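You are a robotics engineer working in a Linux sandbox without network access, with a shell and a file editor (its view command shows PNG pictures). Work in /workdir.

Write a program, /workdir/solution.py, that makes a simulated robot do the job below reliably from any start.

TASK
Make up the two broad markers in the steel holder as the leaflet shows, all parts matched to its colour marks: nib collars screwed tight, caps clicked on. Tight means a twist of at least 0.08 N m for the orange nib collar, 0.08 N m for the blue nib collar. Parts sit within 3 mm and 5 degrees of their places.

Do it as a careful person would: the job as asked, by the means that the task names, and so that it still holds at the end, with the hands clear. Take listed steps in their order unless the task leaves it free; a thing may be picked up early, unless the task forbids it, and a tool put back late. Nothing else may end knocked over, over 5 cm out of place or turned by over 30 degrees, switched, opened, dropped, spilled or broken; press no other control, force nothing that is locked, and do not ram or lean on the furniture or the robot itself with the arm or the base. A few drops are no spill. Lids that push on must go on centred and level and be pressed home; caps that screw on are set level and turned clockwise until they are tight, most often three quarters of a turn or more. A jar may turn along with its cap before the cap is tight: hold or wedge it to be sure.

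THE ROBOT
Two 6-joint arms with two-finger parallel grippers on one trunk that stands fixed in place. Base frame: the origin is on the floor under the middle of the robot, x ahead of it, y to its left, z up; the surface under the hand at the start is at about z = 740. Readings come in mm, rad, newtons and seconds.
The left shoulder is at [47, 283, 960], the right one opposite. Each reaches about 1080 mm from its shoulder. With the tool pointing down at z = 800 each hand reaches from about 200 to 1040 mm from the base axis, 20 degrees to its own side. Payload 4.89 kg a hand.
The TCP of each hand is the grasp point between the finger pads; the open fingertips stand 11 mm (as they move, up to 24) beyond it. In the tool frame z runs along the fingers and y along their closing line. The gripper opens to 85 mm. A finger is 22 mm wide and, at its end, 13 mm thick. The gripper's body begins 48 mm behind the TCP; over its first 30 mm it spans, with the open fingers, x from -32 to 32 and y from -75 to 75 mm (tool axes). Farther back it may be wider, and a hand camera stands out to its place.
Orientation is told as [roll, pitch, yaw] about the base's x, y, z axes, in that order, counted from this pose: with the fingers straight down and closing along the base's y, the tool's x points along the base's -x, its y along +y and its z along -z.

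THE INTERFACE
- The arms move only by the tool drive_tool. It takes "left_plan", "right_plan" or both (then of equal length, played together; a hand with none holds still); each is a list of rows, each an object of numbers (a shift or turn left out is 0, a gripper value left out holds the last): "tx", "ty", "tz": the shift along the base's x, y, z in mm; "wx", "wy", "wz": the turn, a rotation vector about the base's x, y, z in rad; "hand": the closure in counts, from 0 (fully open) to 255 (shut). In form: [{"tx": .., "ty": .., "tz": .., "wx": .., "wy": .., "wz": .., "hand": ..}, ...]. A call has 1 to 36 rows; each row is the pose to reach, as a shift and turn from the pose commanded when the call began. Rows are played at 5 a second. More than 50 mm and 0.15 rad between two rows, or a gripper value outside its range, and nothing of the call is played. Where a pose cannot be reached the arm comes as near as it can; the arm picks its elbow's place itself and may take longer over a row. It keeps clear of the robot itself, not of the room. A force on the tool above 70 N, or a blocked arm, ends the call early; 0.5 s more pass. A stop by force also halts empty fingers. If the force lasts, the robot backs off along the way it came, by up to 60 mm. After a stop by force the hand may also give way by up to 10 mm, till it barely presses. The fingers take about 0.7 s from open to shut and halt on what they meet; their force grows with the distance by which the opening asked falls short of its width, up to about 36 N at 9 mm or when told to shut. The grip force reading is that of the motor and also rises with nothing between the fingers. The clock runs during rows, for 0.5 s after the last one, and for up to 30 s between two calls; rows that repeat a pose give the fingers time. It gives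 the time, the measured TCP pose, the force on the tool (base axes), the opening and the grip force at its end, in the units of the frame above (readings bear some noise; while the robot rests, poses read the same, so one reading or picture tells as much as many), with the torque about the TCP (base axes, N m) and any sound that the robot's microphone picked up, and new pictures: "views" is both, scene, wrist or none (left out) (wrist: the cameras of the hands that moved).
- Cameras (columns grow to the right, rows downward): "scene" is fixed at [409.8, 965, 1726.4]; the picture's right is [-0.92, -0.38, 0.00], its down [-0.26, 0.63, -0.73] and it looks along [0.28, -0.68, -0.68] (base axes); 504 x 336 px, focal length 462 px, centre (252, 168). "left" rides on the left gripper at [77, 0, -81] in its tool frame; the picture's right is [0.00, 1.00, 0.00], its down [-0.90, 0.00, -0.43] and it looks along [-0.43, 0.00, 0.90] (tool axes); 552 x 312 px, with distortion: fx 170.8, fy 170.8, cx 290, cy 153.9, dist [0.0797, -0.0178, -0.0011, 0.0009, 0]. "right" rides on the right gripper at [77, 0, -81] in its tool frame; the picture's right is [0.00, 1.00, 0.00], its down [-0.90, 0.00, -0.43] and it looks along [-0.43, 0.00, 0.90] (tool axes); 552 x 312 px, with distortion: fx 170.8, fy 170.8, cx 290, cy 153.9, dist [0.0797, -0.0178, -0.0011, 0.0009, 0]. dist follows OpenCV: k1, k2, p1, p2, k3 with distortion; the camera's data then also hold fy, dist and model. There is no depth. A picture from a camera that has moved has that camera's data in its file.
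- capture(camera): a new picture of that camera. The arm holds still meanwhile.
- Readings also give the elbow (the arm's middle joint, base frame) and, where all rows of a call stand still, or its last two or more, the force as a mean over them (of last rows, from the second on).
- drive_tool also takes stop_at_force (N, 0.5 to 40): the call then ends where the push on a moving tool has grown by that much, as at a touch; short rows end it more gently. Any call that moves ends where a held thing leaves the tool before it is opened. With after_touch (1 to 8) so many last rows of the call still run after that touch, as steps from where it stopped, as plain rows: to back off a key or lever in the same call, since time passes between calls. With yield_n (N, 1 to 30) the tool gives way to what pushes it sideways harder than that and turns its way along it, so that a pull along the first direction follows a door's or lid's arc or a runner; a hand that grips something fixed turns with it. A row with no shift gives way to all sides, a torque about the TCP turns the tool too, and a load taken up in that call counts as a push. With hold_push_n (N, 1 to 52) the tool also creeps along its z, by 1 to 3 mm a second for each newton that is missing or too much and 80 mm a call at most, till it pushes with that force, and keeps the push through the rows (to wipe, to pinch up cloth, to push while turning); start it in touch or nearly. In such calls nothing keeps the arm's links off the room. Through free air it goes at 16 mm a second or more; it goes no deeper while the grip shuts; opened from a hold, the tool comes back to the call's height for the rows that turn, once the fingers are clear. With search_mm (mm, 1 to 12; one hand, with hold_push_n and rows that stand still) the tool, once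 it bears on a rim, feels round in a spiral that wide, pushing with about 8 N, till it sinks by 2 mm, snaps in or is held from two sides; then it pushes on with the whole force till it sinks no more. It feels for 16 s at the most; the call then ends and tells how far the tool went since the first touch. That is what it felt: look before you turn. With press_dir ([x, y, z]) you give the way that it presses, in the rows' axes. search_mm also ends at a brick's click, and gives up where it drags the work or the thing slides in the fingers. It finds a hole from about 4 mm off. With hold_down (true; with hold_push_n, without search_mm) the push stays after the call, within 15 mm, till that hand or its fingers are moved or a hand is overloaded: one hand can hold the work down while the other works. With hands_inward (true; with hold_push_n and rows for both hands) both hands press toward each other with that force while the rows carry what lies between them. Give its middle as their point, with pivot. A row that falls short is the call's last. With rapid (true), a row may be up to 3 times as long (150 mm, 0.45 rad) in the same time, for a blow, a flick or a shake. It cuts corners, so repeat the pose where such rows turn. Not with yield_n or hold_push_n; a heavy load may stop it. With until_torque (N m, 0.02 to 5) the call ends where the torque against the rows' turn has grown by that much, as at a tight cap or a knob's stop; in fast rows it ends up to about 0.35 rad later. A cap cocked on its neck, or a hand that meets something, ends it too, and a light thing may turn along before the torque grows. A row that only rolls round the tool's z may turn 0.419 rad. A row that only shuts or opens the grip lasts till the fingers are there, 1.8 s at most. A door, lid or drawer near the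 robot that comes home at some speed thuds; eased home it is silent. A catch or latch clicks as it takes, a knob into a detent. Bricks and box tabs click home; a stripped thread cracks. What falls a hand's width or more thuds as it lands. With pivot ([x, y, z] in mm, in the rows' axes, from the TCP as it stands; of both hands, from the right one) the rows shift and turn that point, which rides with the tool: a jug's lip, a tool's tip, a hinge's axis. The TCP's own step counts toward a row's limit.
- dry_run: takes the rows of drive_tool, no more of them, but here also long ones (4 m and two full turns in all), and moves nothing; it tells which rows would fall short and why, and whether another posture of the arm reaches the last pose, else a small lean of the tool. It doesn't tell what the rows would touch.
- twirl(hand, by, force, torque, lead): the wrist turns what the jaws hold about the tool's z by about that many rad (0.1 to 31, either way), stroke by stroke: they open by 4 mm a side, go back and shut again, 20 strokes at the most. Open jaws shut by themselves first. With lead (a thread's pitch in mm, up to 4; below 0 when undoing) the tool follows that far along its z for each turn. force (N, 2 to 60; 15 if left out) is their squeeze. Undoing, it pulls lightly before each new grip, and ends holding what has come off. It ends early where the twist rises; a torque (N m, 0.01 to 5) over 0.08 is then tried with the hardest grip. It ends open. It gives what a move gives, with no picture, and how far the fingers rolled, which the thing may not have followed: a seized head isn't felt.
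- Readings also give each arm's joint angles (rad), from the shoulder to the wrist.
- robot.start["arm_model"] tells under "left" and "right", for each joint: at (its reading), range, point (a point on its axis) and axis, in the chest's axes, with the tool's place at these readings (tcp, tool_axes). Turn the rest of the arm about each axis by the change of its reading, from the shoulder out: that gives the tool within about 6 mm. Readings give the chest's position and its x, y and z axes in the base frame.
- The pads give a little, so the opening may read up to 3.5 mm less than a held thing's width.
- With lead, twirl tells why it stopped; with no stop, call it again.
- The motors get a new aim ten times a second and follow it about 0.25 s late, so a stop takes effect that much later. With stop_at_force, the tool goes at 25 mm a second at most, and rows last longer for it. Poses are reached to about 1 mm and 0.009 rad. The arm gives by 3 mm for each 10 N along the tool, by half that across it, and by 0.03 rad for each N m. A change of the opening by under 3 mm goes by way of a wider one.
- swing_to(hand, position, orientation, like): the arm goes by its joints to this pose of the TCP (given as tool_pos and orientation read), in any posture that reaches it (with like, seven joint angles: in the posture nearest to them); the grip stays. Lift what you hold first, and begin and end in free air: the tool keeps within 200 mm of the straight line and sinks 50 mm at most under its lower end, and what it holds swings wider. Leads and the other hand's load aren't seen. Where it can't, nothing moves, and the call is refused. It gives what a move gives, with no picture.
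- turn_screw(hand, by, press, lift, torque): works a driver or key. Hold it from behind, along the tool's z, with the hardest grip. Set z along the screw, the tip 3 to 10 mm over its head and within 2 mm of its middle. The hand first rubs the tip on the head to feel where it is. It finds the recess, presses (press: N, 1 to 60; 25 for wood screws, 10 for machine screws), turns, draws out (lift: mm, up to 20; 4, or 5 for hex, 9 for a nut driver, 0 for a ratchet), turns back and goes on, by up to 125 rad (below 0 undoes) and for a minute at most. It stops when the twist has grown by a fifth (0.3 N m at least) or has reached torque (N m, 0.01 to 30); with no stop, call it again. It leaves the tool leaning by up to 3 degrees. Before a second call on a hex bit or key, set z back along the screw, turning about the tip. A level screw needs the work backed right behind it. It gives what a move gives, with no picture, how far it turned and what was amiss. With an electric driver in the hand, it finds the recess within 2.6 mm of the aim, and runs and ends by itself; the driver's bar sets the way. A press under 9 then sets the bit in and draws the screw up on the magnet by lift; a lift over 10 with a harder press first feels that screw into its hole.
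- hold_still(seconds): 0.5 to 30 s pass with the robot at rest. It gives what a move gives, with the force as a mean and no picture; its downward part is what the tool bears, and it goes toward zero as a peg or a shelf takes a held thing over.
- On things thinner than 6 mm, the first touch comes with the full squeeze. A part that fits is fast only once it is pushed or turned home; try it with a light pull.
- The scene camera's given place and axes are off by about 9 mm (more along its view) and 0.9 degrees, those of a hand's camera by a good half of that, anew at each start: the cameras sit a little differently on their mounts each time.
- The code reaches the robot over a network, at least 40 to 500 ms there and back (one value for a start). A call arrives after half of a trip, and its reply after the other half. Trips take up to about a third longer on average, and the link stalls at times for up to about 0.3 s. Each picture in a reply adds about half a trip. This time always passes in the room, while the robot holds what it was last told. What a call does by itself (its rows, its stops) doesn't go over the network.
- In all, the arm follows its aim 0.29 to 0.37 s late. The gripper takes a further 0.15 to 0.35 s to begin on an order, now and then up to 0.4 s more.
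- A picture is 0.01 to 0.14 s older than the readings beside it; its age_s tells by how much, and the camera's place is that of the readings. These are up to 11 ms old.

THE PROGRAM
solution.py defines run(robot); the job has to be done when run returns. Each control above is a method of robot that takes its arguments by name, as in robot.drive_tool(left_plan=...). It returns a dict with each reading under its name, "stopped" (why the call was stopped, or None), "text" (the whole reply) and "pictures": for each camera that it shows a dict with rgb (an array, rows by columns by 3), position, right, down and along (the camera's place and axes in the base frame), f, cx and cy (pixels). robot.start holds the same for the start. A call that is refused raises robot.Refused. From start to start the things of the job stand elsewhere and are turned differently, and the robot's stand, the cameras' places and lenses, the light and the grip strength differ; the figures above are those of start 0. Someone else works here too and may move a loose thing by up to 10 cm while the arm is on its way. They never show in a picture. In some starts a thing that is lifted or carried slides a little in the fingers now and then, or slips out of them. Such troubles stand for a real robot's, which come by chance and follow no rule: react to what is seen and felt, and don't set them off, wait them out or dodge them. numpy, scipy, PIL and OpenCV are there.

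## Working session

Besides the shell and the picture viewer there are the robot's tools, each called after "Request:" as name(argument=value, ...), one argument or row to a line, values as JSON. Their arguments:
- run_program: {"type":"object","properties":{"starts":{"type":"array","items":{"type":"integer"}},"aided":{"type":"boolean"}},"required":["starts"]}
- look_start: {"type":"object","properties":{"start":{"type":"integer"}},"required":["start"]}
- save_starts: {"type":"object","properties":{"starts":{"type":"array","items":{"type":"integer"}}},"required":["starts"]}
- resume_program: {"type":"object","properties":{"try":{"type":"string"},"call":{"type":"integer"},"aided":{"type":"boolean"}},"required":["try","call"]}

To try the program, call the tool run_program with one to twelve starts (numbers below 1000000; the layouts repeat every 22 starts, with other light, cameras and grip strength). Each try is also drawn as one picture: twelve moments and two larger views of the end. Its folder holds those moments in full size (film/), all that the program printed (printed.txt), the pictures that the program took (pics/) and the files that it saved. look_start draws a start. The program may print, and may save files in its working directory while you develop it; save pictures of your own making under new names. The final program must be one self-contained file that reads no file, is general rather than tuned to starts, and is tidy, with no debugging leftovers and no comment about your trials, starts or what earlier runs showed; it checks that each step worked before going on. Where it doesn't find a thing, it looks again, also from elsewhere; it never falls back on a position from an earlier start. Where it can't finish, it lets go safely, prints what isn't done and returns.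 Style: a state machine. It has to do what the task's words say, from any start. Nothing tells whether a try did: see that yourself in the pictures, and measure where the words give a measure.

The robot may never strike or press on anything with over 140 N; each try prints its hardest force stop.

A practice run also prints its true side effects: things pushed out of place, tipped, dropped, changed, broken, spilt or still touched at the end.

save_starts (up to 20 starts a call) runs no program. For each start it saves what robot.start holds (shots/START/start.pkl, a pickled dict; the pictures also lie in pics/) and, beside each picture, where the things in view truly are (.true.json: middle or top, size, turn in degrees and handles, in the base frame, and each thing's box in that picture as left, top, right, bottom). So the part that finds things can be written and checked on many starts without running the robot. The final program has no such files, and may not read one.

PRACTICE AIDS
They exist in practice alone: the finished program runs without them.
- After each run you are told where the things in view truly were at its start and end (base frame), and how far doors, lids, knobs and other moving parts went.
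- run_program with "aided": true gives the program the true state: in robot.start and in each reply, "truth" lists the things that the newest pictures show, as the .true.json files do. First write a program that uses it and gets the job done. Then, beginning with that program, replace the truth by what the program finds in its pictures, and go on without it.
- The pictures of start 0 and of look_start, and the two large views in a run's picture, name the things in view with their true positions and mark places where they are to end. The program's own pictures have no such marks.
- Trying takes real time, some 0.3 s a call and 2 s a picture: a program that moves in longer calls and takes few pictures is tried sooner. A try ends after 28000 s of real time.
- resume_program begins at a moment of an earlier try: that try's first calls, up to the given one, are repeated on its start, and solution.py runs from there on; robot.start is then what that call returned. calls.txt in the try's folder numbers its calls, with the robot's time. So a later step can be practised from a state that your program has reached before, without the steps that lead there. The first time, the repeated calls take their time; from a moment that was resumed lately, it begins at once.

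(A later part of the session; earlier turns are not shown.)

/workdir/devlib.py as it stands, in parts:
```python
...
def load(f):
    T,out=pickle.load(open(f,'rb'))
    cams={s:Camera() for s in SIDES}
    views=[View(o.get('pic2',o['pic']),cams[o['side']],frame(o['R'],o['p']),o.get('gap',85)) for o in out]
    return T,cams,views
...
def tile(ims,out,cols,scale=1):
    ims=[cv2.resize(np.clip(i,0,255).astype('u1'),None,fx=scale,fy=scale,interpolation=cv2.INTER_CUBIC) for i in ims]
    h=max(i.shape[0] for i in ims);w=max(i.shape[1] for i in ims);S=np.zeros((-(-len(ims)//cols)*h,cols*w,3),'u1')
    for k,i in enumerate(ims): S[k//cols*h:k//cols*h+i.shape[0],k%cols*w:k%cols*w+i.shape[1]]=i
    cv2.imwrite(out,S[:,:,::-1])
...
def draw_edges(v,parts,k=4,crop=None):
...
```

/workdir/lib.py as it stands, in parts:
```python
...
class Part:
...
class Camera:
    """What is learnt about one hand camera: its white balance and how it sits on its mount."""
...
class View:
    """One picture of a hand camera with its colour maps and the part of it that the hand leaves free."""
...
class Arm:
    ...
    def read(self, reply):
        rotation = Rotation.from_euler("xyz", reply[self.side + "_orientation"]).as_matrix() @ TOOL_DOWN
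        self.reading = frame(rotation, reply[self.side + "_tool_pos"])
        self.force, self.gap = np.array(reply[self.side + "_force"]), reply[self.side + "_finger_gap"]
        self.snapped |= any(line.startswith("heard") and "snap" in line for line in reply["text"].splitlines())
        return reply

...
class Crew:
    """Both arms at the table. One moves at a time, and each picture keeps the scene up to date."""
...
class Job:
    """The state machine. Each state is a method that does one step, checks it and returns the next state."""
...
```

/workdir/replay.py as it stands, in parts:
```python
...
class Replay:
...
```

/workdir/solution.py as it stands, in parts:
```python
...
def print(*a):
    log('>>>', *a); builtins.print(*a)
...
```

```bash
cd /workdir; cat > collect.py <<'EOF'
"""collect(run): replays with the run's own solution.py and returns the job plus all views with the belief and truth at that time"""
import sys,glob,pickle,importlib.util,numpy as np,os,builtins
from replay import *
def module(run):
    f=glob.glob(f'/workdir/runs/{run}*/solution.py')[0];src=open(f).read().split('# ================================================================ development')[0]
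    import types;m=types.ModuleType('runmod');sys.modules['runmod']=m;exec(compile(src,f,'exec'),m.__dict__);m.print=lambda *a:None;return m
def collect(run):
    out=f'/workdir/data/views_{run}.pkl'
    if os.path.exists(out): return pickle.load(open(out,'rb'))
    m=module(run);rows=[];old=m.Crew.look
    def look(s,arm):
        v=old(s,arm);r=rb.rec[rb.k];f=sys._getframe(1)
        while not isinstance(f.f_locals.get('self'),m.Job): f=f.f_back
        rows.append(dict(call=rb.k,side=arm.side,state=f.f_code.co_name,pic={k:x for k,x in v.picture.items() if k!='rgb'},tool=v.tool,gap=arm.gap,cam=v.camera,
            part=job.part and (job.part.colour,job.part.kind),grip=arm.grip if arm.held else None,truth={t['name']:t for t in r.get('truth',[])},
            holder=job.scene.holder and job.scene.holder.place.copy(),poses={(p.colour,p.kind):(p.pose,p.seated) for p in job.scene.parts}))
        return v
    m.Crew.look=look
    rb=Replay(run);job=m.Job(rb)
    try: job.run()
    except KeyboardInterrupt: pass
    for r in rows: r['cam']=(r['cam'].gains,r['cam'].error)
    pickle.dump(rows,open(out,'wb'));return rows
def view_of(r,lib):
    c=lib.Camera();c.gains,c.error=r['cam']
    return lib.View(dict(r['pic'],rgb=cv2.imread(r['pic']['file'])[:,:,::-1].copy()),c,r['tool'],r['gap'])
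if __name__=='__main__':
    for run in sys.argv[1:]: print(run,len(collect(run)))
EOF
(python3 collect.py 015_start0 015_start1 & python3 collect.py 015_start2 015_start3; wait)
cat > tmp/q.py <<'EOF'
import sys;sys.path.insert(0,'/workdir')
from devlib import *
import lib
from collect import *
rows=[r for r in collect('015_start0') if r['grip'] is not None]
ims=[]
for r in rows[:2]+rows[3:9]:
    v=view_of(r,lib);p=Part(*r['part'],r['tool']@r['grip'])
    print(r['call'],r['side'],r['part'],r['cam'][1]*(1,1,1,1000,1000,1000))
    ims.append(draw_edges(v,[p],3,(p.middle,380)))
tile(ims,'tmp/a.png',4)
EOF
python3 tmp/q.py
```

```text
015_start2 64
015_start3 22
015_start0 59
015_start1 65
46 right ('orange', 'barrel') [ 7.88 -5.45  1.98  2.44  3.   -7.65]
72 right ('blue', 'barrel') [ 7.88 -5.45  1.98  2.44  3.   -7.65]
107 left ('orange', 'cartridge') [ 0.32  2.34 -9.98 -8.49 -5.9  11.7 ]
128 left ('blue', 'cartridge') [ 0.32  2.34 -9.98 -8.49 -5.9  11.7 ]
149 left ('orange', 'collar') [ 0.32  2.34 -9.98 -8.49 -5.9  11.7 ]
182 right ('blue', 'collar') [ 7.88 -5.45  1.98  2.44  3.   -7.65]
219 left ('orange', 'cap') [ 0.32  2.34 -9.98 -8.49 -5.9  11.7 ]
259 left ('blue', 'cap') [ 0.32  2.34 -9.98 -8.49 -5.9  11.7 ]
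```

View /workdir/tmp/a.png

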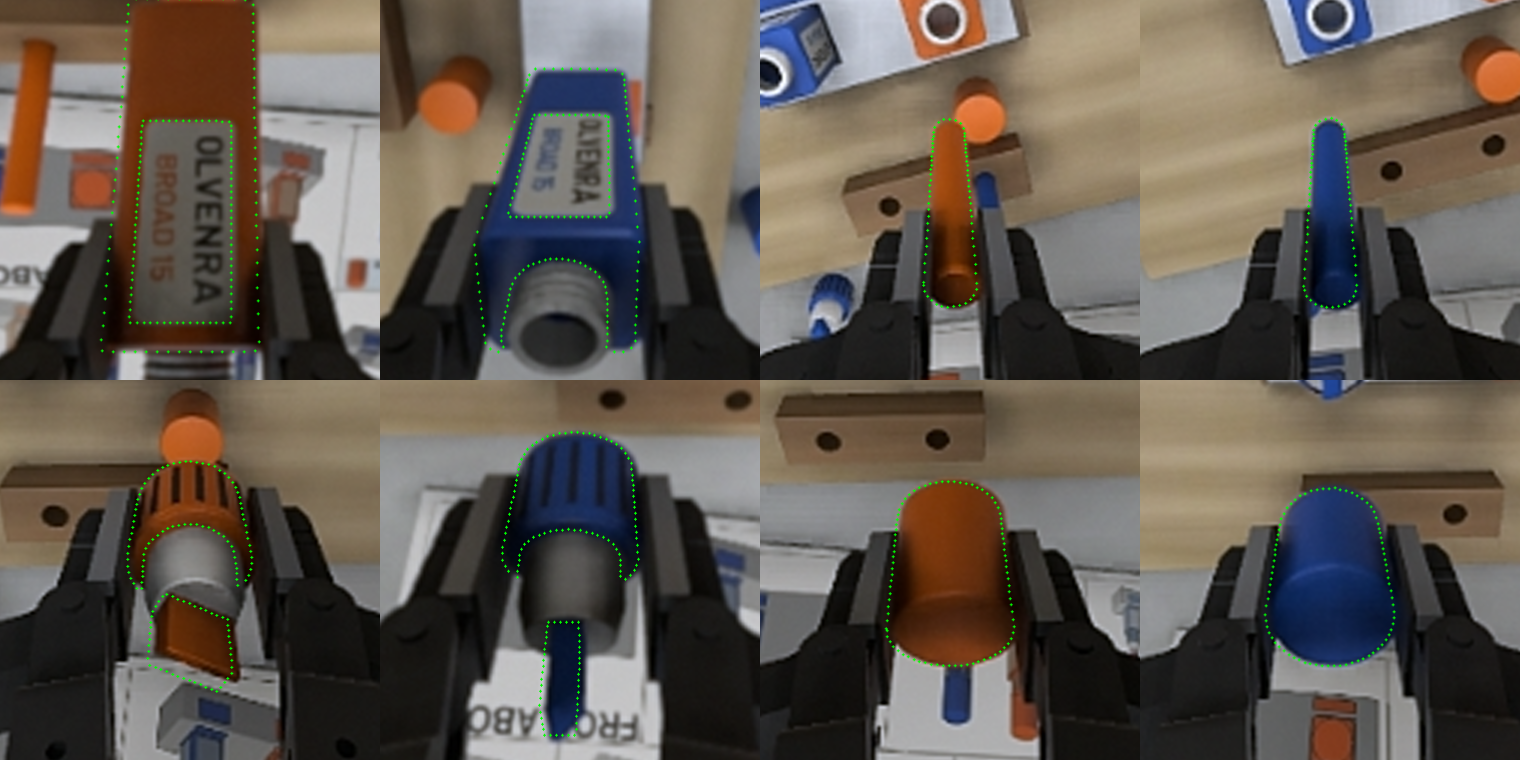

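```bash
cd /workdir && wc -l src/*.py && cat build.sh && cat src/a_head.py src/b_shapes.py
```

```text
   95 src/a_head.py
  202 src/b_shapes.py
  245 src/c_view.py
   91 src/d_fit.py
  250 src/e_scene.py
  245 src/f_arm.py
  172 src/g_plan.py
   72 src/h_crew.py
  380 src/i_job.py
 1752 total
#!/bin/bash
# ./build.sh        -> lib.py, and solution.py with the development wrapper
# ./build.sh final  -> solution.py without it
cd /workdir; cat src/[a-y]_*.py > lib.py
if [ "$1" = final ]; then cp lib.py solution.py; else cat lib.py dev_hook.py > solution.py; fi
python3 -c "import solution"
"""Make up two broad markers in the steel holder: barrels, cartridges, nib collars, caps.

The hand cameras calibrate themselves on the holder and find the parts by fitting their shapes.
A state machine then takes the parts one by one in the leaflet's order. Lengths are in mm and
angles in rad. Poses are 4x4 matrices; a part's frame has its origin at the foot and z along its axis.
"""
import functools
import itertools
from dataclasses import dataclass, field

import cv2
import numpy as np
from scipy.optimize import least_squares
from scipy.spatial import ConvexHull
from scipy.spatial.transform import Rotation

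SIDES = {"left": 1, "right": -1}
COLOURS = ("orange", "blue")
KINDS = ("barrel", "cartridge", "collar", "cap")
X, Y, Z = np.eye(3)
TOOL_DOWN = np.diag([-1.0, 1.0, -1.0])
TABLE_GUESS = 740.0


class Trouble(Exception):
    """A step did not work; the state machine decides how to go on."""


# ---------------------------------------------------------------- geometry

def unit(v):
    return v / np.linalg.norm(v, axis=-1, keepdims=True)


def turn(vector):
    return cv2.Rodrigues(np.asarray(vector, float))[0]


def turn_vector(rotation):
    return Rotation.from_matrix(rotation).as_rotvec()


def frame(rotation=np.eye(3), origin=(0, 0, 0)):
    pose = np.eye(4)
    pose[:3, :3], pose[:3, 3] = rotation, origin
    return pose


def inverse(pose):
    return frame(pose[:3, :3].T, -pose[:3, :3].T @ pose[:3, 3])


def carry(pose, points):
    return np.asarray(points, float) @ pose[:3, :3].T + pose[:3, 3]


def shifted(pose, shift):
    return frame(pose[:3, :3], pose[:3, 3] + shift)


def turned(pose, vector, pivot):
    rotation = turn(vector)
    return frame(rotation, pivot - rotation @ pivot) @ pose


def angle_between(a, b):
    return np.arctan2(np.linalg.norm(np.cross(a, b)), np.dot(a, b))


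def turn_onto(a, b):
    """The shortest turn that takes direction a to direction b, as a rotation vector."""
    axis = np.cross(a, b)
    return axis / max(np.linalg.norm(axis), 1e-9) * angle_between(a, b)


def circle(radius, corners=24):
    angles = np.arange(corners) * 2 * np.pi / corners
    return radius * np.c_[np.cos(angles), np.sin(angles)]


def rectangle(half_x, half_y, corner=0.0):
    """Corners of a rectangle, counter-clockwise, optionally cut off."""
    quarter = [(half_x, half_y - corner), (half_x - corner, half_y)] if corner else [(half_x, half_y)]
    quarter = np.array(quarter, float)
    half = np.vstack([quarter, quarter[::-1] * (-1, 1)])
    return np.vstack([half, -half])


def prism(outline, low, high, top_outline=None):
    top_outline = outline if top_outline is None else top_outline
    return np.vstack([np.c_[outline, np.full(len(outline), low)], np.c_[top_outline, np.full(len(outline), high)]])


def box_corners(low, high):
    return np.array(list(itertools.product(*zip(low, high))), float)


# ---------------------------------------------------------------- shapes

HOLDER_TOP_HALF = (30.05, 72.9)
SOCKET_SPACING, SOCKET_HALF = 80.1, 16.77
MARK_X, MARK_HALF = -23.52, (4.14, 15.96)
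BOARD_LEVEL, TABLE_LEVEL = -36.0, -44.0
BLOCK_X, BLOCK_LEVEL, SLOT_Y, SLOT_LEVEL = 115.0, -10.0, 32.0, -34.0
LEAFLET_HALF, LEAFLET_HEIGHT, LEAFLET_LEAN = (97.0, 212.0), 267.0, np.radians(30)
LEAFLET_PRINT = {"orange": [(-90, 69), (51, 116), (51, 100), (58, 40), (117, 129), (69, 204)],
                 "blue": [(-164, 69), (0, 109), (0, 93), (6, 33), (157, 128), (35, 199)]}
OUTLINE_INSET = 0.4  # the colour seems to end this far inside a part's surface
OPENING_SPARE = 14.0
MOUNT_SPREAD = np.array([4.0, 4.0, 7.0, 0.007, 0.007, 0.007])


def fingertip(gap):
    """How far the fingertips stand beyond the TCP at an opening."""
    return np.sqrt(57.5 ** 2 - (gap / 2 - 5.7) ** 2) - 33.0


def finger_boxes(gap):
    """Boxes in the tool's frame that cover the fingers, their links and the palm."""
    tip, inner = fingertip(gap), gap / 2
    one_side = [((-11, inner, tip - 20), (11, inner + 9, tip)),
                ((-11, inner, tip - 38), (11, inner + 15, tip - 20)),
                ((-19, inner + 2, tip - 58), (19, inner + 32, tip - 38)),
                ((-20, 9, -85), (20, 63 + gap / 10, tip - 58))]
    mirrored = [((low[0], -high[1], low[2]), (high[0], -low[1], high[2])) for low, high in one_side]
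    return one_side + mirrored + [((-32, -40, -90), (32, 40, -60))]


BODY_BOXES = [((-32, -40, -80), (32, 40, -48)), ((-66, -42, -150), (42, 42, -80)), ((42, -24, -125), (100, 24, -66))]


def hand_spheres(opening, closed):
    """Centres and radii of spheres that cover the hand while it closes from one opening to another."""
    tip, inner = fingertip(closed), opening / 2
    finger = [((-11, inner, tip - 38), (11, inner + 13, tip), 6, 0), ((-14, inner + 7, tip - 58), (14, inner + 28, tip - 42), 10, 4),
              ((-16, 40, -85), (16, 58 + opening / 7, tip - 62), 14, 5)]
    boxes = finger + [((low[0], -high[1], low[2]), (high[0], -low[1], high[2]), *rest) for low, high, *rest in finger]
    spheres = []
    for low, high, spacing, radius in boxes + [(np.add(low, 4), np.add(high, -4), 19, 8) for low, high in BODY_BOXES]:
        grid = np.array(list(itertools.product(*(np.linspace(a, b, 2 + int((b - a) / spacing)) for a, b in zip(low, high)))))
        shell = grid[(np.isclose(grid, low) | np.isclose(grid, high)).any(1)]
        spheres.append(np.c_[shell, np.full(len(shell), radius)])
    return np.vstack(spheres)


class Shape:
    """One kind of part: convex pieces stacked from the foot up, in the part's colour or white."""

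    def __init__(self, pieces, width, seat, entry, play, hold, labels=(), square=False, leans=(0, 90)):
        self.pieces, self.labels, self.width, self.square = pieces, labels, width, square
        self.seat, self.entry, self.play, self.hold, self.leans = seat, entry, play, hold, np.radians(leans)
        self.opening = width + OPENING_SPARE
        self.corners = np.vstack([corners for corners, _ in pieces])
        self.height = self.corners[:, 2].max()
        self.middle = np.array([0, 0, self.height / 2])
        self.sample_surface(6.5 if width > 20 else 4.5)

    def sample_surface(self, spacing):
        """Spreads points over the outside, with normals, colours and weights that favour small pieces."""
        planes = [ConvexHull(corners).equations for corners, _ in self.pieces]

        def depths(points):
            return [np.c_[points, np.ones(len(points))] @ piece.T for piece in planes]

        across = np.arange(-3, 4) * spacing
        grid = np.array(list(itertools.product(across, across, np.arange(-0.3 * spacing, self.height + spacing, spacing))))
        found = []
        for (_, coloured), piece, depth in zip(self.pieces, planes, depths(grid)):
            near = np.abs(depth.max(1)) <= spacing / 2 + 1e-6
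            normals = piece[depth[near].argmax(1), :3]
            points = grid[near] - depth[near].max(1)[:, None] * normals
            outside = np.all([depth.max(1) > 0 for depth in depths(points + 0.5 * normals)], 0)
            weight = 1 / outside.sum() ** 0.7 if coloured else 0.5 / outside.sum() ** 0.7
            found.append(np.c_[points, normals, np.full((len(points), 2), (coloured, weight))][outside])
        found = np.vstack(found)
        self.points, self.normals, self.coloured = found[:, :3], found[:, 3:6], found[:, 6] > 0
        self.weights = found[:, 7] / found[:, 7].sum()
        for label in self.labels:
            self.coloured &= ~np.all((self.points > label.min(0) - 0.5) & (self.points < label.max(0) + 0.5), 1)

    def exposure(self, directions):
        """How much each surface point counts when seen from each of the directions."""
        above = self.points[:, 2] - self.pieces[0][0][-1, 2]
        slopes = directions[:, None, :2] / np.maximum(-directions[:, None, 2:], 1e-3)
        hidden = (above > 0) & (np.linalg.norm(self.points[:, :2] + slopes * above[:, None], axis=2) < self.width / 2)
        return np.maximum(directions @ self.normals.T, 0) * self.weights * ~hidden


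def barrel_shape():
    label = np.array([(15.6, -10.1, 32.7), (15.6, 10.1, 32.7), (15.6, 10.1, 75.2), (15.6, -10.1, 75.2)])
    pieces = [(prism(rectangle(15.6, 15.6, 2), OUTLINE_INSET, 80.3), True), (prism(circle(9.7), 80.3, 90), False)]
    labels = [label @ turn(Z * quarter * np.pi / 2).T for quarter in range(4)]
    return Shape(pieces, 32, seat=-28, entry=28, play=4, hold=(34, 80), labels=labels, square=True)


def collar_shape():
    pieces = [(prism(circle(14.2), OUTLINE_INSET, 24.6, circle(14.7)), True), (prism(circle(10.9), 24.6, 41.3, circle(10.3)), False),
              (prism(rectangle(2.8, 7.3), 41.3, 54), True)]
    return Shape(pieces, 30, seat=52, entry=20, play=7.5, hold=(0, 24), leans=(0, 90, 111))


# seat: height of the foot over the holder's top when in place; entry: how far it sinks from the first
# possible touch; play: how far over its seat it may stand once it has gone in; hold: the stretch of
# the axis that the pads may bear on; leans: how it can come to rest
SHAPES = {"barrel": barrel_shape(),
          "cartridge": Shape([(prism(circle(6.3), OUTLINE_INSET, 95.5), True)], 13, seat=-24, entry=86, play=20, hold=(30, 96)),
          "collar": collar_shape(),
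          "cap": Shape([(prism(circle(14.7), OUTLINE_INSET, 37), True)], 30, seat=76.4, entry=30, play=3.5, hold=(0, 37))}


@dataclass(eq=False)
class Solid:
    """Something to keep clear of, taken as an upright prism with a rounded rectangular footprint."""
    centre: np.ndarray
    yaw: float
    half: tuple
    top: float
    rounding: float = 0.0

    def aside(self, points):
        """Horizontal distance of points from the footprint, negative inside."""
        x, y = points[..., 0] - self.centre[0], points[..., 1] - self.centre[1]
        cos, sin = np.cos(self.yaw), np.sin(self.yaw)
        u = np.abs(cos * x + sin * y) - (self.half[0] - self.rounding)
        v = np.abs(cos * y - sin * x) - (self.half[1] - self.rounding)
        return np.hypot(np.maximum(u, 0), np.maximum(v, 0)) + np.minimum(np.maximum(u, v), 0) - self.rounding

    def distance(self, points):
        aside, above = self.aside(points), points[..., 2] - self.top
        return np.hypot(np.maximum(aside, 0), np.maximum(above, 0)) + np.minimum(np.maximum(aside, above), 0)

    def cover(self, points, margin):
        """The height at which points would keep a margin from the solid."""
        return np.where(self.aside(points) < margin, self.top + margin, 0)


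class Leaflet(Solid):
    """The leaflet on its stand; its face leans back from the near side of the footprint."""

    def face_height(self, points):
        ahead = (points[..., :2] - self.centre[:2]) @ (np.cos(self.yaw), np.sin(self.yaw)) + self.half[0]
        return self.centre[2] + ahead / np.tan(LEAFLET_LEAN)

    def distance(self, points):
        return np.maximum(super().distance(points), (points[..., 2] - self.face_height(points)) * np.sin(LEAFLET_LEAN))

    def cover(self, points, margin):
        return np.minimum(super().cover(points, margin), self.face_height(points) + margin / np.sin(LEAFLET_LEAN))


@dataclass(eq=False)
class Part:
    colour: str
    kind: str
    pose: np.ndarray = None
    views: list = field(default_factory=list)  # the pictures since it last moved
    last_place: np.ndarray = None
    seated: bool = False
    done: bool = False
    ends_known: bool = False
    searches: int = 0
    failures: int = 0

    def __str__(self):
        return f"{self.colour} {self.kind}"

    def lose(self):
        """Forgets where the part is, so that it is looked for afresh."""
        self.last_place = self.last_place if self.pose is None else self.middle
        self.pose, self.views, self.searches = None, [], 0
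        self.seated = self.done = self.ends_known = False

    @property
    def shape(self):
        return SHAPES[self.kind]

    @property
    def middle(self):
        return carry(self.pose, self.shape.middle)

    @property
    def axis(self):
        return self.pose[:3, 2]

    @property
    def standing(self):
        return abs(self.axis[2]) > 0.99

    def solid(self):
        corners = carry(self.pose, self.shape.corners)
        lead = self.pose[:3, 0] if self.standing else self.axis
        yaw = np.arctan2(lead[1], lead[0])
        flat = corners @ turn(Z * yaw)
        low, high = flat.min(0), flat.max(0)
        half = (high - low)[:2] / 2
        rounding = half.min() if self.standing and not self.shape.square else 1.0
        return Solid(turn(Z * yaw) @ (low + high) / 2, yaw, half, high[2], rounding)
```

```bash
cd /workdir && cat src/c_view.py src/d_fit.py
```

```text
# ---------------------------------------------------------------- pictures

COLOUR_AXES = {"orange": (1.0, -1.5, 0.5), "blue": (-0.6, -0.3, 0.9)}
COLOUR_RAMPS = {"orange": (0.14, 0.27), "blue": (0.12, 0.30)}


class Camera:
    """What is learnt about one hand camera: its white balance and how it sits on its mount."""

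    def __init__(self):
        self.gains = None
        self.error = np.zeros(6)

    def balance(self, rgb):
        image = rgb.astype(np.float32)
        if self.gains is None:
            pixels = image.reshape(-1, 3) + 1
            ratios = pixels / pixels[:, 1:2]
            grey = (np.abs(np.log(ratios)).max(1) < 0.23) & (pixels.min(1) > 70) & (pixels.max(1) < 240)
            self.gains = 1 / np.median(ratios[grey], 0) if grey.sum() > 500 else np.ones(3)
        return image * self.gains.astype(np.float32)


def camera_pose(picture):
    u, _, vt = np.linalg.svd(np.c_[picture["right"], picture["down"], picture["along"]])
    return frame(u @ vt, picture["position"])


class View:
    """One picture of a hand camera with its colour maps and the part of it that the hand leaves free."""

    def __init__(self, picture, camera, tool, gap):
        self.camera, self.picture, self.tool = camera, picture, tool
        self.given = camera_pose(picture)
        self.image = camera.balance(picture["rgb"])
        self.height, self.width = self.image.shape[:2]
        self.lit = np.clip((self.image.max(2) - 40) / 30, 0, 1)
        self.strength, self.mask = {}, {}
        for colour in COLOURS:
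            low, high = COLOUR_RAMPS[colour]
            self.strength[colour] = self.image @ np.float32(COLOUR_AXES[colour])
            self.mask[colour] = np.clip((self.strength[colour] / (self.image.max(2) + 12) - low) / (high - low), 0, 1)
        self.update_pose()
        self.free = np.ones((self.height, self.width), np.float32)
        for low, high in finger_boxes(gap):
            self.paint(self.free, carry(tool, box_corners(low, high)), 0)
        self.bare = self.free.copy()  # free of known parts as well

    def update_pose(self):
        self.pose = self.given @ frame(turn(self.camera.error[3:]), self.camera.error[:3])
        self.eye = self.pose[:3, 3]

    def flatten(self, points):
        """Points on the ideal image plane; those behind the camera land far outside the picture."""
        local = (points - self.eye) @ self.pose[:3, :3]
        return np.clip(local[..., :2] / np.maximum(local[..., 2:], 1.0), -2.2, 2.2)

    def project(self, points):
        flat = self.flatten(points)
        x, y = flat[..., 0], flat[..., 1]
        k1, k2, p1, p2, k3 = self.picture.get("dist", np.zeros(5))
        r2 = np.minimum(x * x + y * y, 3.6)
        radial = 1 + r2 * (k1 + r2 * (k2 + r2 * k3))
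        flat[..., 0], flat[..., 1] = (x * radial + 2 * p1 * x * y + p2 * (r2 + 2 * x * x),
                                      y * radial + 2 * p2 * x * y + p1 * (r2 + 2 * y * y))
        picture = self.picture
        return flat * (picture["f"], picture.get("fy", picture["f"])) + (picture["cx"], picture["cy"])

    def scale(self, point):
        """Pixels per mm at a point."""
        return self.picture["f"] / max((point - self.eye) @ self.pose[:3, 2], 1.0)

    def sees(self, points):
        return sample(self.free, self.project(points)) > 0.9

    def paint(self, canvas, points, value):
        fill_hull(canvas, self.project(points), value)

    def paint_out(self, canvas, part):
        for corners, _ in part.shape.pieces:
            self.paint(canvas, carry(part.pose, corners), 0)


def fill_hull(canvas, pixels, value):
    cv2.fillConvexPoly(canvas, cv2.convexHull(np.rint(pixels * 16).astype(np.int32)), value, cv2.LINE_8, 4)


def sample(image, pixels, method=cv2.INTER_LINEAR):
    """Image values at any array of pixel positions; zero outside the picture."""
    flat = pixels.reshape(-1, 2).astype(np.float32)
    padded = np.resize(flat, (max(1, -(-len(flat) // 256)), 256, 2))
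    values = cv2.remap(image, padded, None, method, borderMode=cv2.BORDER_CONSTANT)
    return values.ravel()[:len(flat)].reshape(pixels.shape[:-1])


def find_drops(image, pixels, normals, reach):
    """Offset and size of the steepest drop of the image along each normal."""
    steps = np.arange(-reach - 1, reach + 1.01, 0.25)
    profile = sample(image, pixels[:, None] + steps[:, None] * normals[:, None], cv2.INTER_CUBIC)
    drop, places = profile[:, :-6] - profile[:, 6:], steps[3:-3]
    peak = np.where((drop[:, 1:-1] >= drop[:, :-2]) & (drop[:, 1:-1] > drop[:, 2:]), drop[:, 1:-1], 0)
    best = (peak * (1 - 0.4 * (places[1:-1] / reach) ** 2)).argmax(1)
    rows = np.arange(len(best))
    before, middle, after = (drop[rows, best + k] for k in range(3))
    fraction = np.clip(0.5 * (before - after) / np.minimum(before - 2 * middle + after, -1e-6), -1, 1)
    return places[best + 1] + 0.25 * fraction, peak[rows, best]


def image_normals(view, points, tangents):
    """Pixels of the points, and the unit normals to the right of their tangents in the picture."""
    pixels = view.project(points)
    along = unit(view.project(points + 0.1 * tangents) - pixels + 1e-9)
    return pixels, np.c_[-along[:, 1], along[:, 0]]


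# ---------------------------------------------------------------- the holder

def rim_samples(centre, half, count, outward):
    """Points round a rectangle on the holder's top, with tangents that keep the steel on their left."""
    corners = rectangle(*half)[::-outward] + centre
    following = np.roll(corners, -1, 0)
    share = np.linspace(0.15, 0.85, count)[:, None, None]
    points = (corners + share * (following - corners)).reshape(-1, 2)
    tangents = np.tile(unit(following - corners), (count, 1))
    return np.c_[points, np.zeros(len(points))], -np.c_[tangents, np.zeros(len(points))]


class Holder:
    """The steel holder. Its frame lies in the middle of its top, x pointing away from the colour marks."""

    def __init__(self, place, orange_side):
        self.place = np.array(place, float)
        self.socket_y = {"orange": SOCKET_SPACING / 2 * orange_side, "blue": -SOCKET_SPACING / 2 * orange_side}
        rims = [(rim_samples((0, 0), HOLDER_TOP_HALF, 12, 1), 2)]
        for colour, y in self.socket_y.items():
            rims.append((rim_samples((0, y), (SOCKET_HALF, SOCKET_HALF), 6, -1), 2))
            rims.append((rim_samples((MARK_X, y), MARK_HALF, 6, -1), 0 if colour == "blue" else 2))
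        self.points = np.vstack([rim[0] for rim, _ in rims])
        self.tangents = np.vstack([rim[1] for rim, _ in rims])
        self.channels = np.concatenate([np.full(len(rim[0]), channel) for rim, channel in rims])

    @property
    def pose(self):
        return frame(turn(Z * self.place[3]), self.place[:3])

    def seat(self, colour, kind):
        """The pose in which a part belongs."""
        return self.pose @ frame(origin=(0, self.socket_y[colour], SHAPES[kind].seat))

    def best_shift(self, view, reach):
        """The shift in the picture that lays the holder's edges best onto the edges seen."""
        pose = self.pose
        pixels, normals = image_normals(view, carry(pose, self.points), self.tangents @ pose[:3, :3].T)
        shifts = np.array(list(itertools.product(range(-reach, reach + 1), repeat=2)), float)
        total = np.zeros(len(shifts))
        for channel in (0, 2):
            chosen = self.channels == channel
            image, places = np.ascontiguousarray(view.image[..., channel]), pixels[chosen] + shifts[:, None]
            drop = sample(image, places - 1.2 * normals[chosen]) - sample(image, places + 1.2 * normals[chosen])
            total += (np.clip(drop, -10, 40) * sample(view.bare, places + 1.2 * normals[chosen])).sum(1)
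        return shifts[total.argmax()], total.max() / len(pixels) / 40

    def match(self, view, reach, shift=0.0):
        """Pairs the holder's edge points with edges in the picture."""
        pose = self.pose
        pixels, normals = image_normals(view, carry(pose, self.points), self.tangents @ pose[:3, :3].T)
        pixels += shift
        offsets, drops = np.zeros((2, len(pixels)))
        for channel in (0, 2):
            chosen = self.channels == channel
            image = np.ascontiguousarray(view.image[..., channel])
            offsets[chosen], drops[chosen] = find_drops(image, pixels[chosen], normals[chosen], reach)
        good = (drops > 15) & (sample(view.bare, pixels + [[[-2]], [[reach + 1]]] * normals) > 0.9).all(0)
        return self.points[good], (pixels + offsets[:, None] * normals)[good], normals[good]

    def adjust(self, views, cameras=(), reaches=(3, 2, 1.5), shifts=None, spread=(20, 20, 6, 0.3)):
        """Fits the holder's place, and the mounts of the given cameras, to the views.

        Returns the share of the edge points that fit in each view."""
        guess = self.place.copy()

        def residuals(values):
            self.place = values[:4]
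            for camera, error in zip(cameras, values[4:].reshape(-1, 6)):
                camera.error = error
            pose, errors = self.pose, []
            for view, (points, found, normals) in zip(views, matches):
                view.update_pose()
                errors.append(((view.project(carry(pose, points)) - found) * normals).sum(1))
            return errors

        def weighted(values):
            errors = np.concatenate(residuals(values)) / tolerance
            mounts = values[4:].reshape(-1, 6) / MOUNT_SPREAD
            robust = np.sign(errors) * np.sqrt(np.log1p(errors ** 2))
            return np.r_[0.4 * robust, (values[:4] - guess) / spread, mounts.ravel()]

        for step, reach in enumerate(reaches):
            offsets = shifts if shifts is not None and step == 0 else [0.0] * len(views)
            matches = [self.match(view, reach, shift) for view, shift in zip(views, offsets)]
            tolerance = max(0.3, reach ** 2 / 10)
            start = np.concatenate([self.place] + [camera.error for camera in cameras])
            fitted = residuals(least_squares(weighted, start, x_scale="jac", max_nfev=25).x)
        return np.array([(np.abs(errors) < 0.7).sum() / len(self.points) for errors in fitted])


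def spot_holder(views):
    """Looks for the pair of colour marks beside two sockets; returns the holder or None."""
    height = TABLE_GUESS - TABLE_LEVEL
    grid = np.stack(np.meshgrid(np.arange(400.0, 1100, 2), np.arange(-600.0, 600, 2), [height]), -1)[:, :, 0]
    guesses = []
    for view in views:
        pixels, spots = view.project(grid), []
        for colour in COLOURS:
            plan = (sample(view.mask[colour], pixels) > 0.5).astype(np.uint8)
            _, _, stats, centres = cv2.connectedComponentsWithStats(plan)
            spots.append([grid[0, 0, :2] + 2 * c for c, s in zip(centres, stats) if 20 < s[cv2.CC_STAT_AREA] < 300])
        for orange, blue in itertools.product(*spots):
            if abs(np.linalg.norm(orange - blue) - SOCKET_SPACING) < 10:
                for side in (1, -1):
                    across = unit(orange - blue) * side
                    ahead = np.array([across[1], -across[0]])
                    holder = Holder([*((orange + blue) / 2 - MARK_X * ahead), height, np.arctan2(*ahead[::-1])], side)
                    guesses.append((holder, view, *holder.best_shift(view, 5)))
    best, best_share = None, 0.45
    for holder, view, shift, _ in sorted(guesses, key=lambda guess: -guess[3])[:6]:
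        share = holder.adjust([view], shifts=[shift], spread=(20, 20, 15, 0.3))[0]
        if share > best_share:
            best, best_share = holder, share
    return best


def fit_mounts(holder, views):
    """Fits the cameras' mounts and the holder's place together; returns the share of fitting edges per view."""
    cameras = list({id(view.camera): view.camera for view in views}.values())
    for _ in range(2):
        found = [holder.best_shift(view, 10) for view in views]
        usable = [k for k, (_, score) in enumerate(found) if score > 0.3]
        if usable:
            holder.adjust([views[k] for k in usable], cameras, (4, 3, 2), [found[k][0] for k in usable])
        for view in views:
            view.update_pose()
    return holder.adjust(views, cameras, (2, 1.5))


# ---------------------------------------------------------------- fitting parts to pictures

def in_sight(view, points, solids):
    """Which of the points no solid hides from the camera."""
    rays = points[:, None] + unit(view.eye - points)[:, None] * np.arange(2.0, 170, 7)[:, None]
    clear = np.ones(len(points), bool)
    for solid in solids:
        if solid.aside(points[0]) < 260:
            clear &= (solid.distance(rays) > 0).all(1)
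    return clear


def colour_edges(view, shape, pose):
    """Points on the borders of the shape's coloured areas as the camera would see them.

    Gives the points in the shape's frame, their pixels, and normals that lead out of the colour."""
    eye = carry(inverse(pose), view.eye)
    patches = []
    for corners, coloured in sorted(shape.pieces, key=lambda piece: -max(piece[0][0, 2] - eye[2], eye[2] - piece[0][-1, 2])):
        patches.append((corners, coloured))
        if coloured:
            patches += [(label, False) for label in shape.labels if (eye - label[0])[:2] @ label.mean(0)[:2] > 0]
    canvas = np.zeros((view.height, view.width), np.uint8)
    found = []
    for number, (corners, _) in enumerate(patches, 1):
        pixels = view.project(carry(pose, corners))
        fill_hull(canvas, pixels, number)
        ring = cv2.convexHull(np.float32(view.flatten(carry(pose, corners))), clockwise=True, returnPoints=False).ravel()
        ring = np.r_[ring, ring[0]]
        lengths = np.r_[0, np.cumsum(np.linalg.norm(np.diff(pixels[ring], axis=0), axis=1) + 1e-6)]
        stations = np.arange(0.7, lengths[-1], max(2.0, lengths[-1] / 90))
        segment = np.searchsorted(lengths, stations) - 1
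        start, run = corners[ring[segment]], corners[ring[segment + 1]] - corners[ring[segment]]
        share = (stations - lengths[segment]) / np.diff(lengths)[segment]
        found.append(np.c_[start + share[:, None] * run, run, np.full(len(run), number)])
    points, runs, numbers = np.split(np.vstack(found), (3, 6), 1)
    pixels, normals = image_normals(view, carry(pose, points), unit(runs + 1e-9) @ pose[:3, :3].T)
    inside, outside = (sample(canvas, pixels + side * normals, cv2.INTER_NEAREST) for side in (-1.5, 1.5))
    coloured = np.array([False] + [coloured for _, coloured in patches])
    real = (inside == numbers[:, 0]) & (outside < inside) & (coloured[inside] != coloured[outside])
    return points[real], pixels[real], (normals * np.where(coloured[inside], 1, -1)[:, None])[real]


def fit_part(part, views, spread, solids=(), axes=np.eye(3), reaches=(3, 2, 1.5), grip_point=None):
    """Moves the part's pose onto the colour edges in the views.

    spread says how freely it may shift along and turn about the given axes. A part in the fingers
    turns about its grip point.
    Returns the share of its visible edge points that fit, and how many were visible."""
    moves = np.kron(np.eye(2), axes) * spread
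    total, share, expected = np.zeros(6), 0.0, 0
    for reach in reaches:
        slopes, errors, expected = [np.zeros((0, 6))], [np.zeros(0)], 0
        pivot = part.middle if grip_point is None else grip_point
        for view in views:
            points, pixels, normals = colour_edges(view, part.shape, part.pose)
            points = carry(part.pose, points)
            area = view.free if grip_point is None else np.ones_like(view.free)
            visible = (sample(area, pixels + 2 * normals) > 0.9) & (sample(area, pixels - 2 * normals) > 0.9)
            if not visible.any():
                continue
            visible &= in_sight(view, points, solids)
            expected += visible.sum()
            offsets, drops = find_drops(view.strength[part.colour], pixels, normals, reach)
            inner = pixels + (offsets[:, None] - 1.5) * normals
            good = visible & (drops > 7) & (sample(view.mask[part.colour], inner) > sample(view.lit, inner) - 0.7)
            points, pixels, normals = points[good], pixels[good], normals[good]
            motion = moves[:3].T[:, None] + np.cross(moves[3:].T[:, None], points - pivot)
            slopes.append(((view.project(points + 0.01 * motion) - pixels) * normals).sum(2).T * 100)
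            errors.append(offsets[good])
        slopes, errors, step = np.vstack(slopes), np.concatenate(errors), np.zeros(6)
        for tolerance in (reach, reach / 2, reach / 3, reach / 3):
            weights = 1 / (1 + ((errors - slopes @ step) / tolerance) ** 2)
            step = np.linalg.solve(slopes.T * weights @ slopes + np.eye(6), slopes.T * weights @ errors - total)
        total += step
        move = moves @ step
        part.pose = shifted(turned(part.pose, move[3:], pivot), move[:3])
        share = (np.abs(errors - slopes @ step) < 0.9).sum() / max(expected, 1)
    return share, expected


def best_fit(part, poses, views, spread, **options):
    """Fits the part from each of several poses; returns the best share of fitting edges and its pose."""
    fits = []
    for pose in poses:
        trial = Part(part.colour, part.kind, pose)
        share, count = fit_part(trial, views, spread, **options)
        fits.append((share * count / (count + 8), trial.pose))
    return max(fits, key=lambda fit: fit[0])
```

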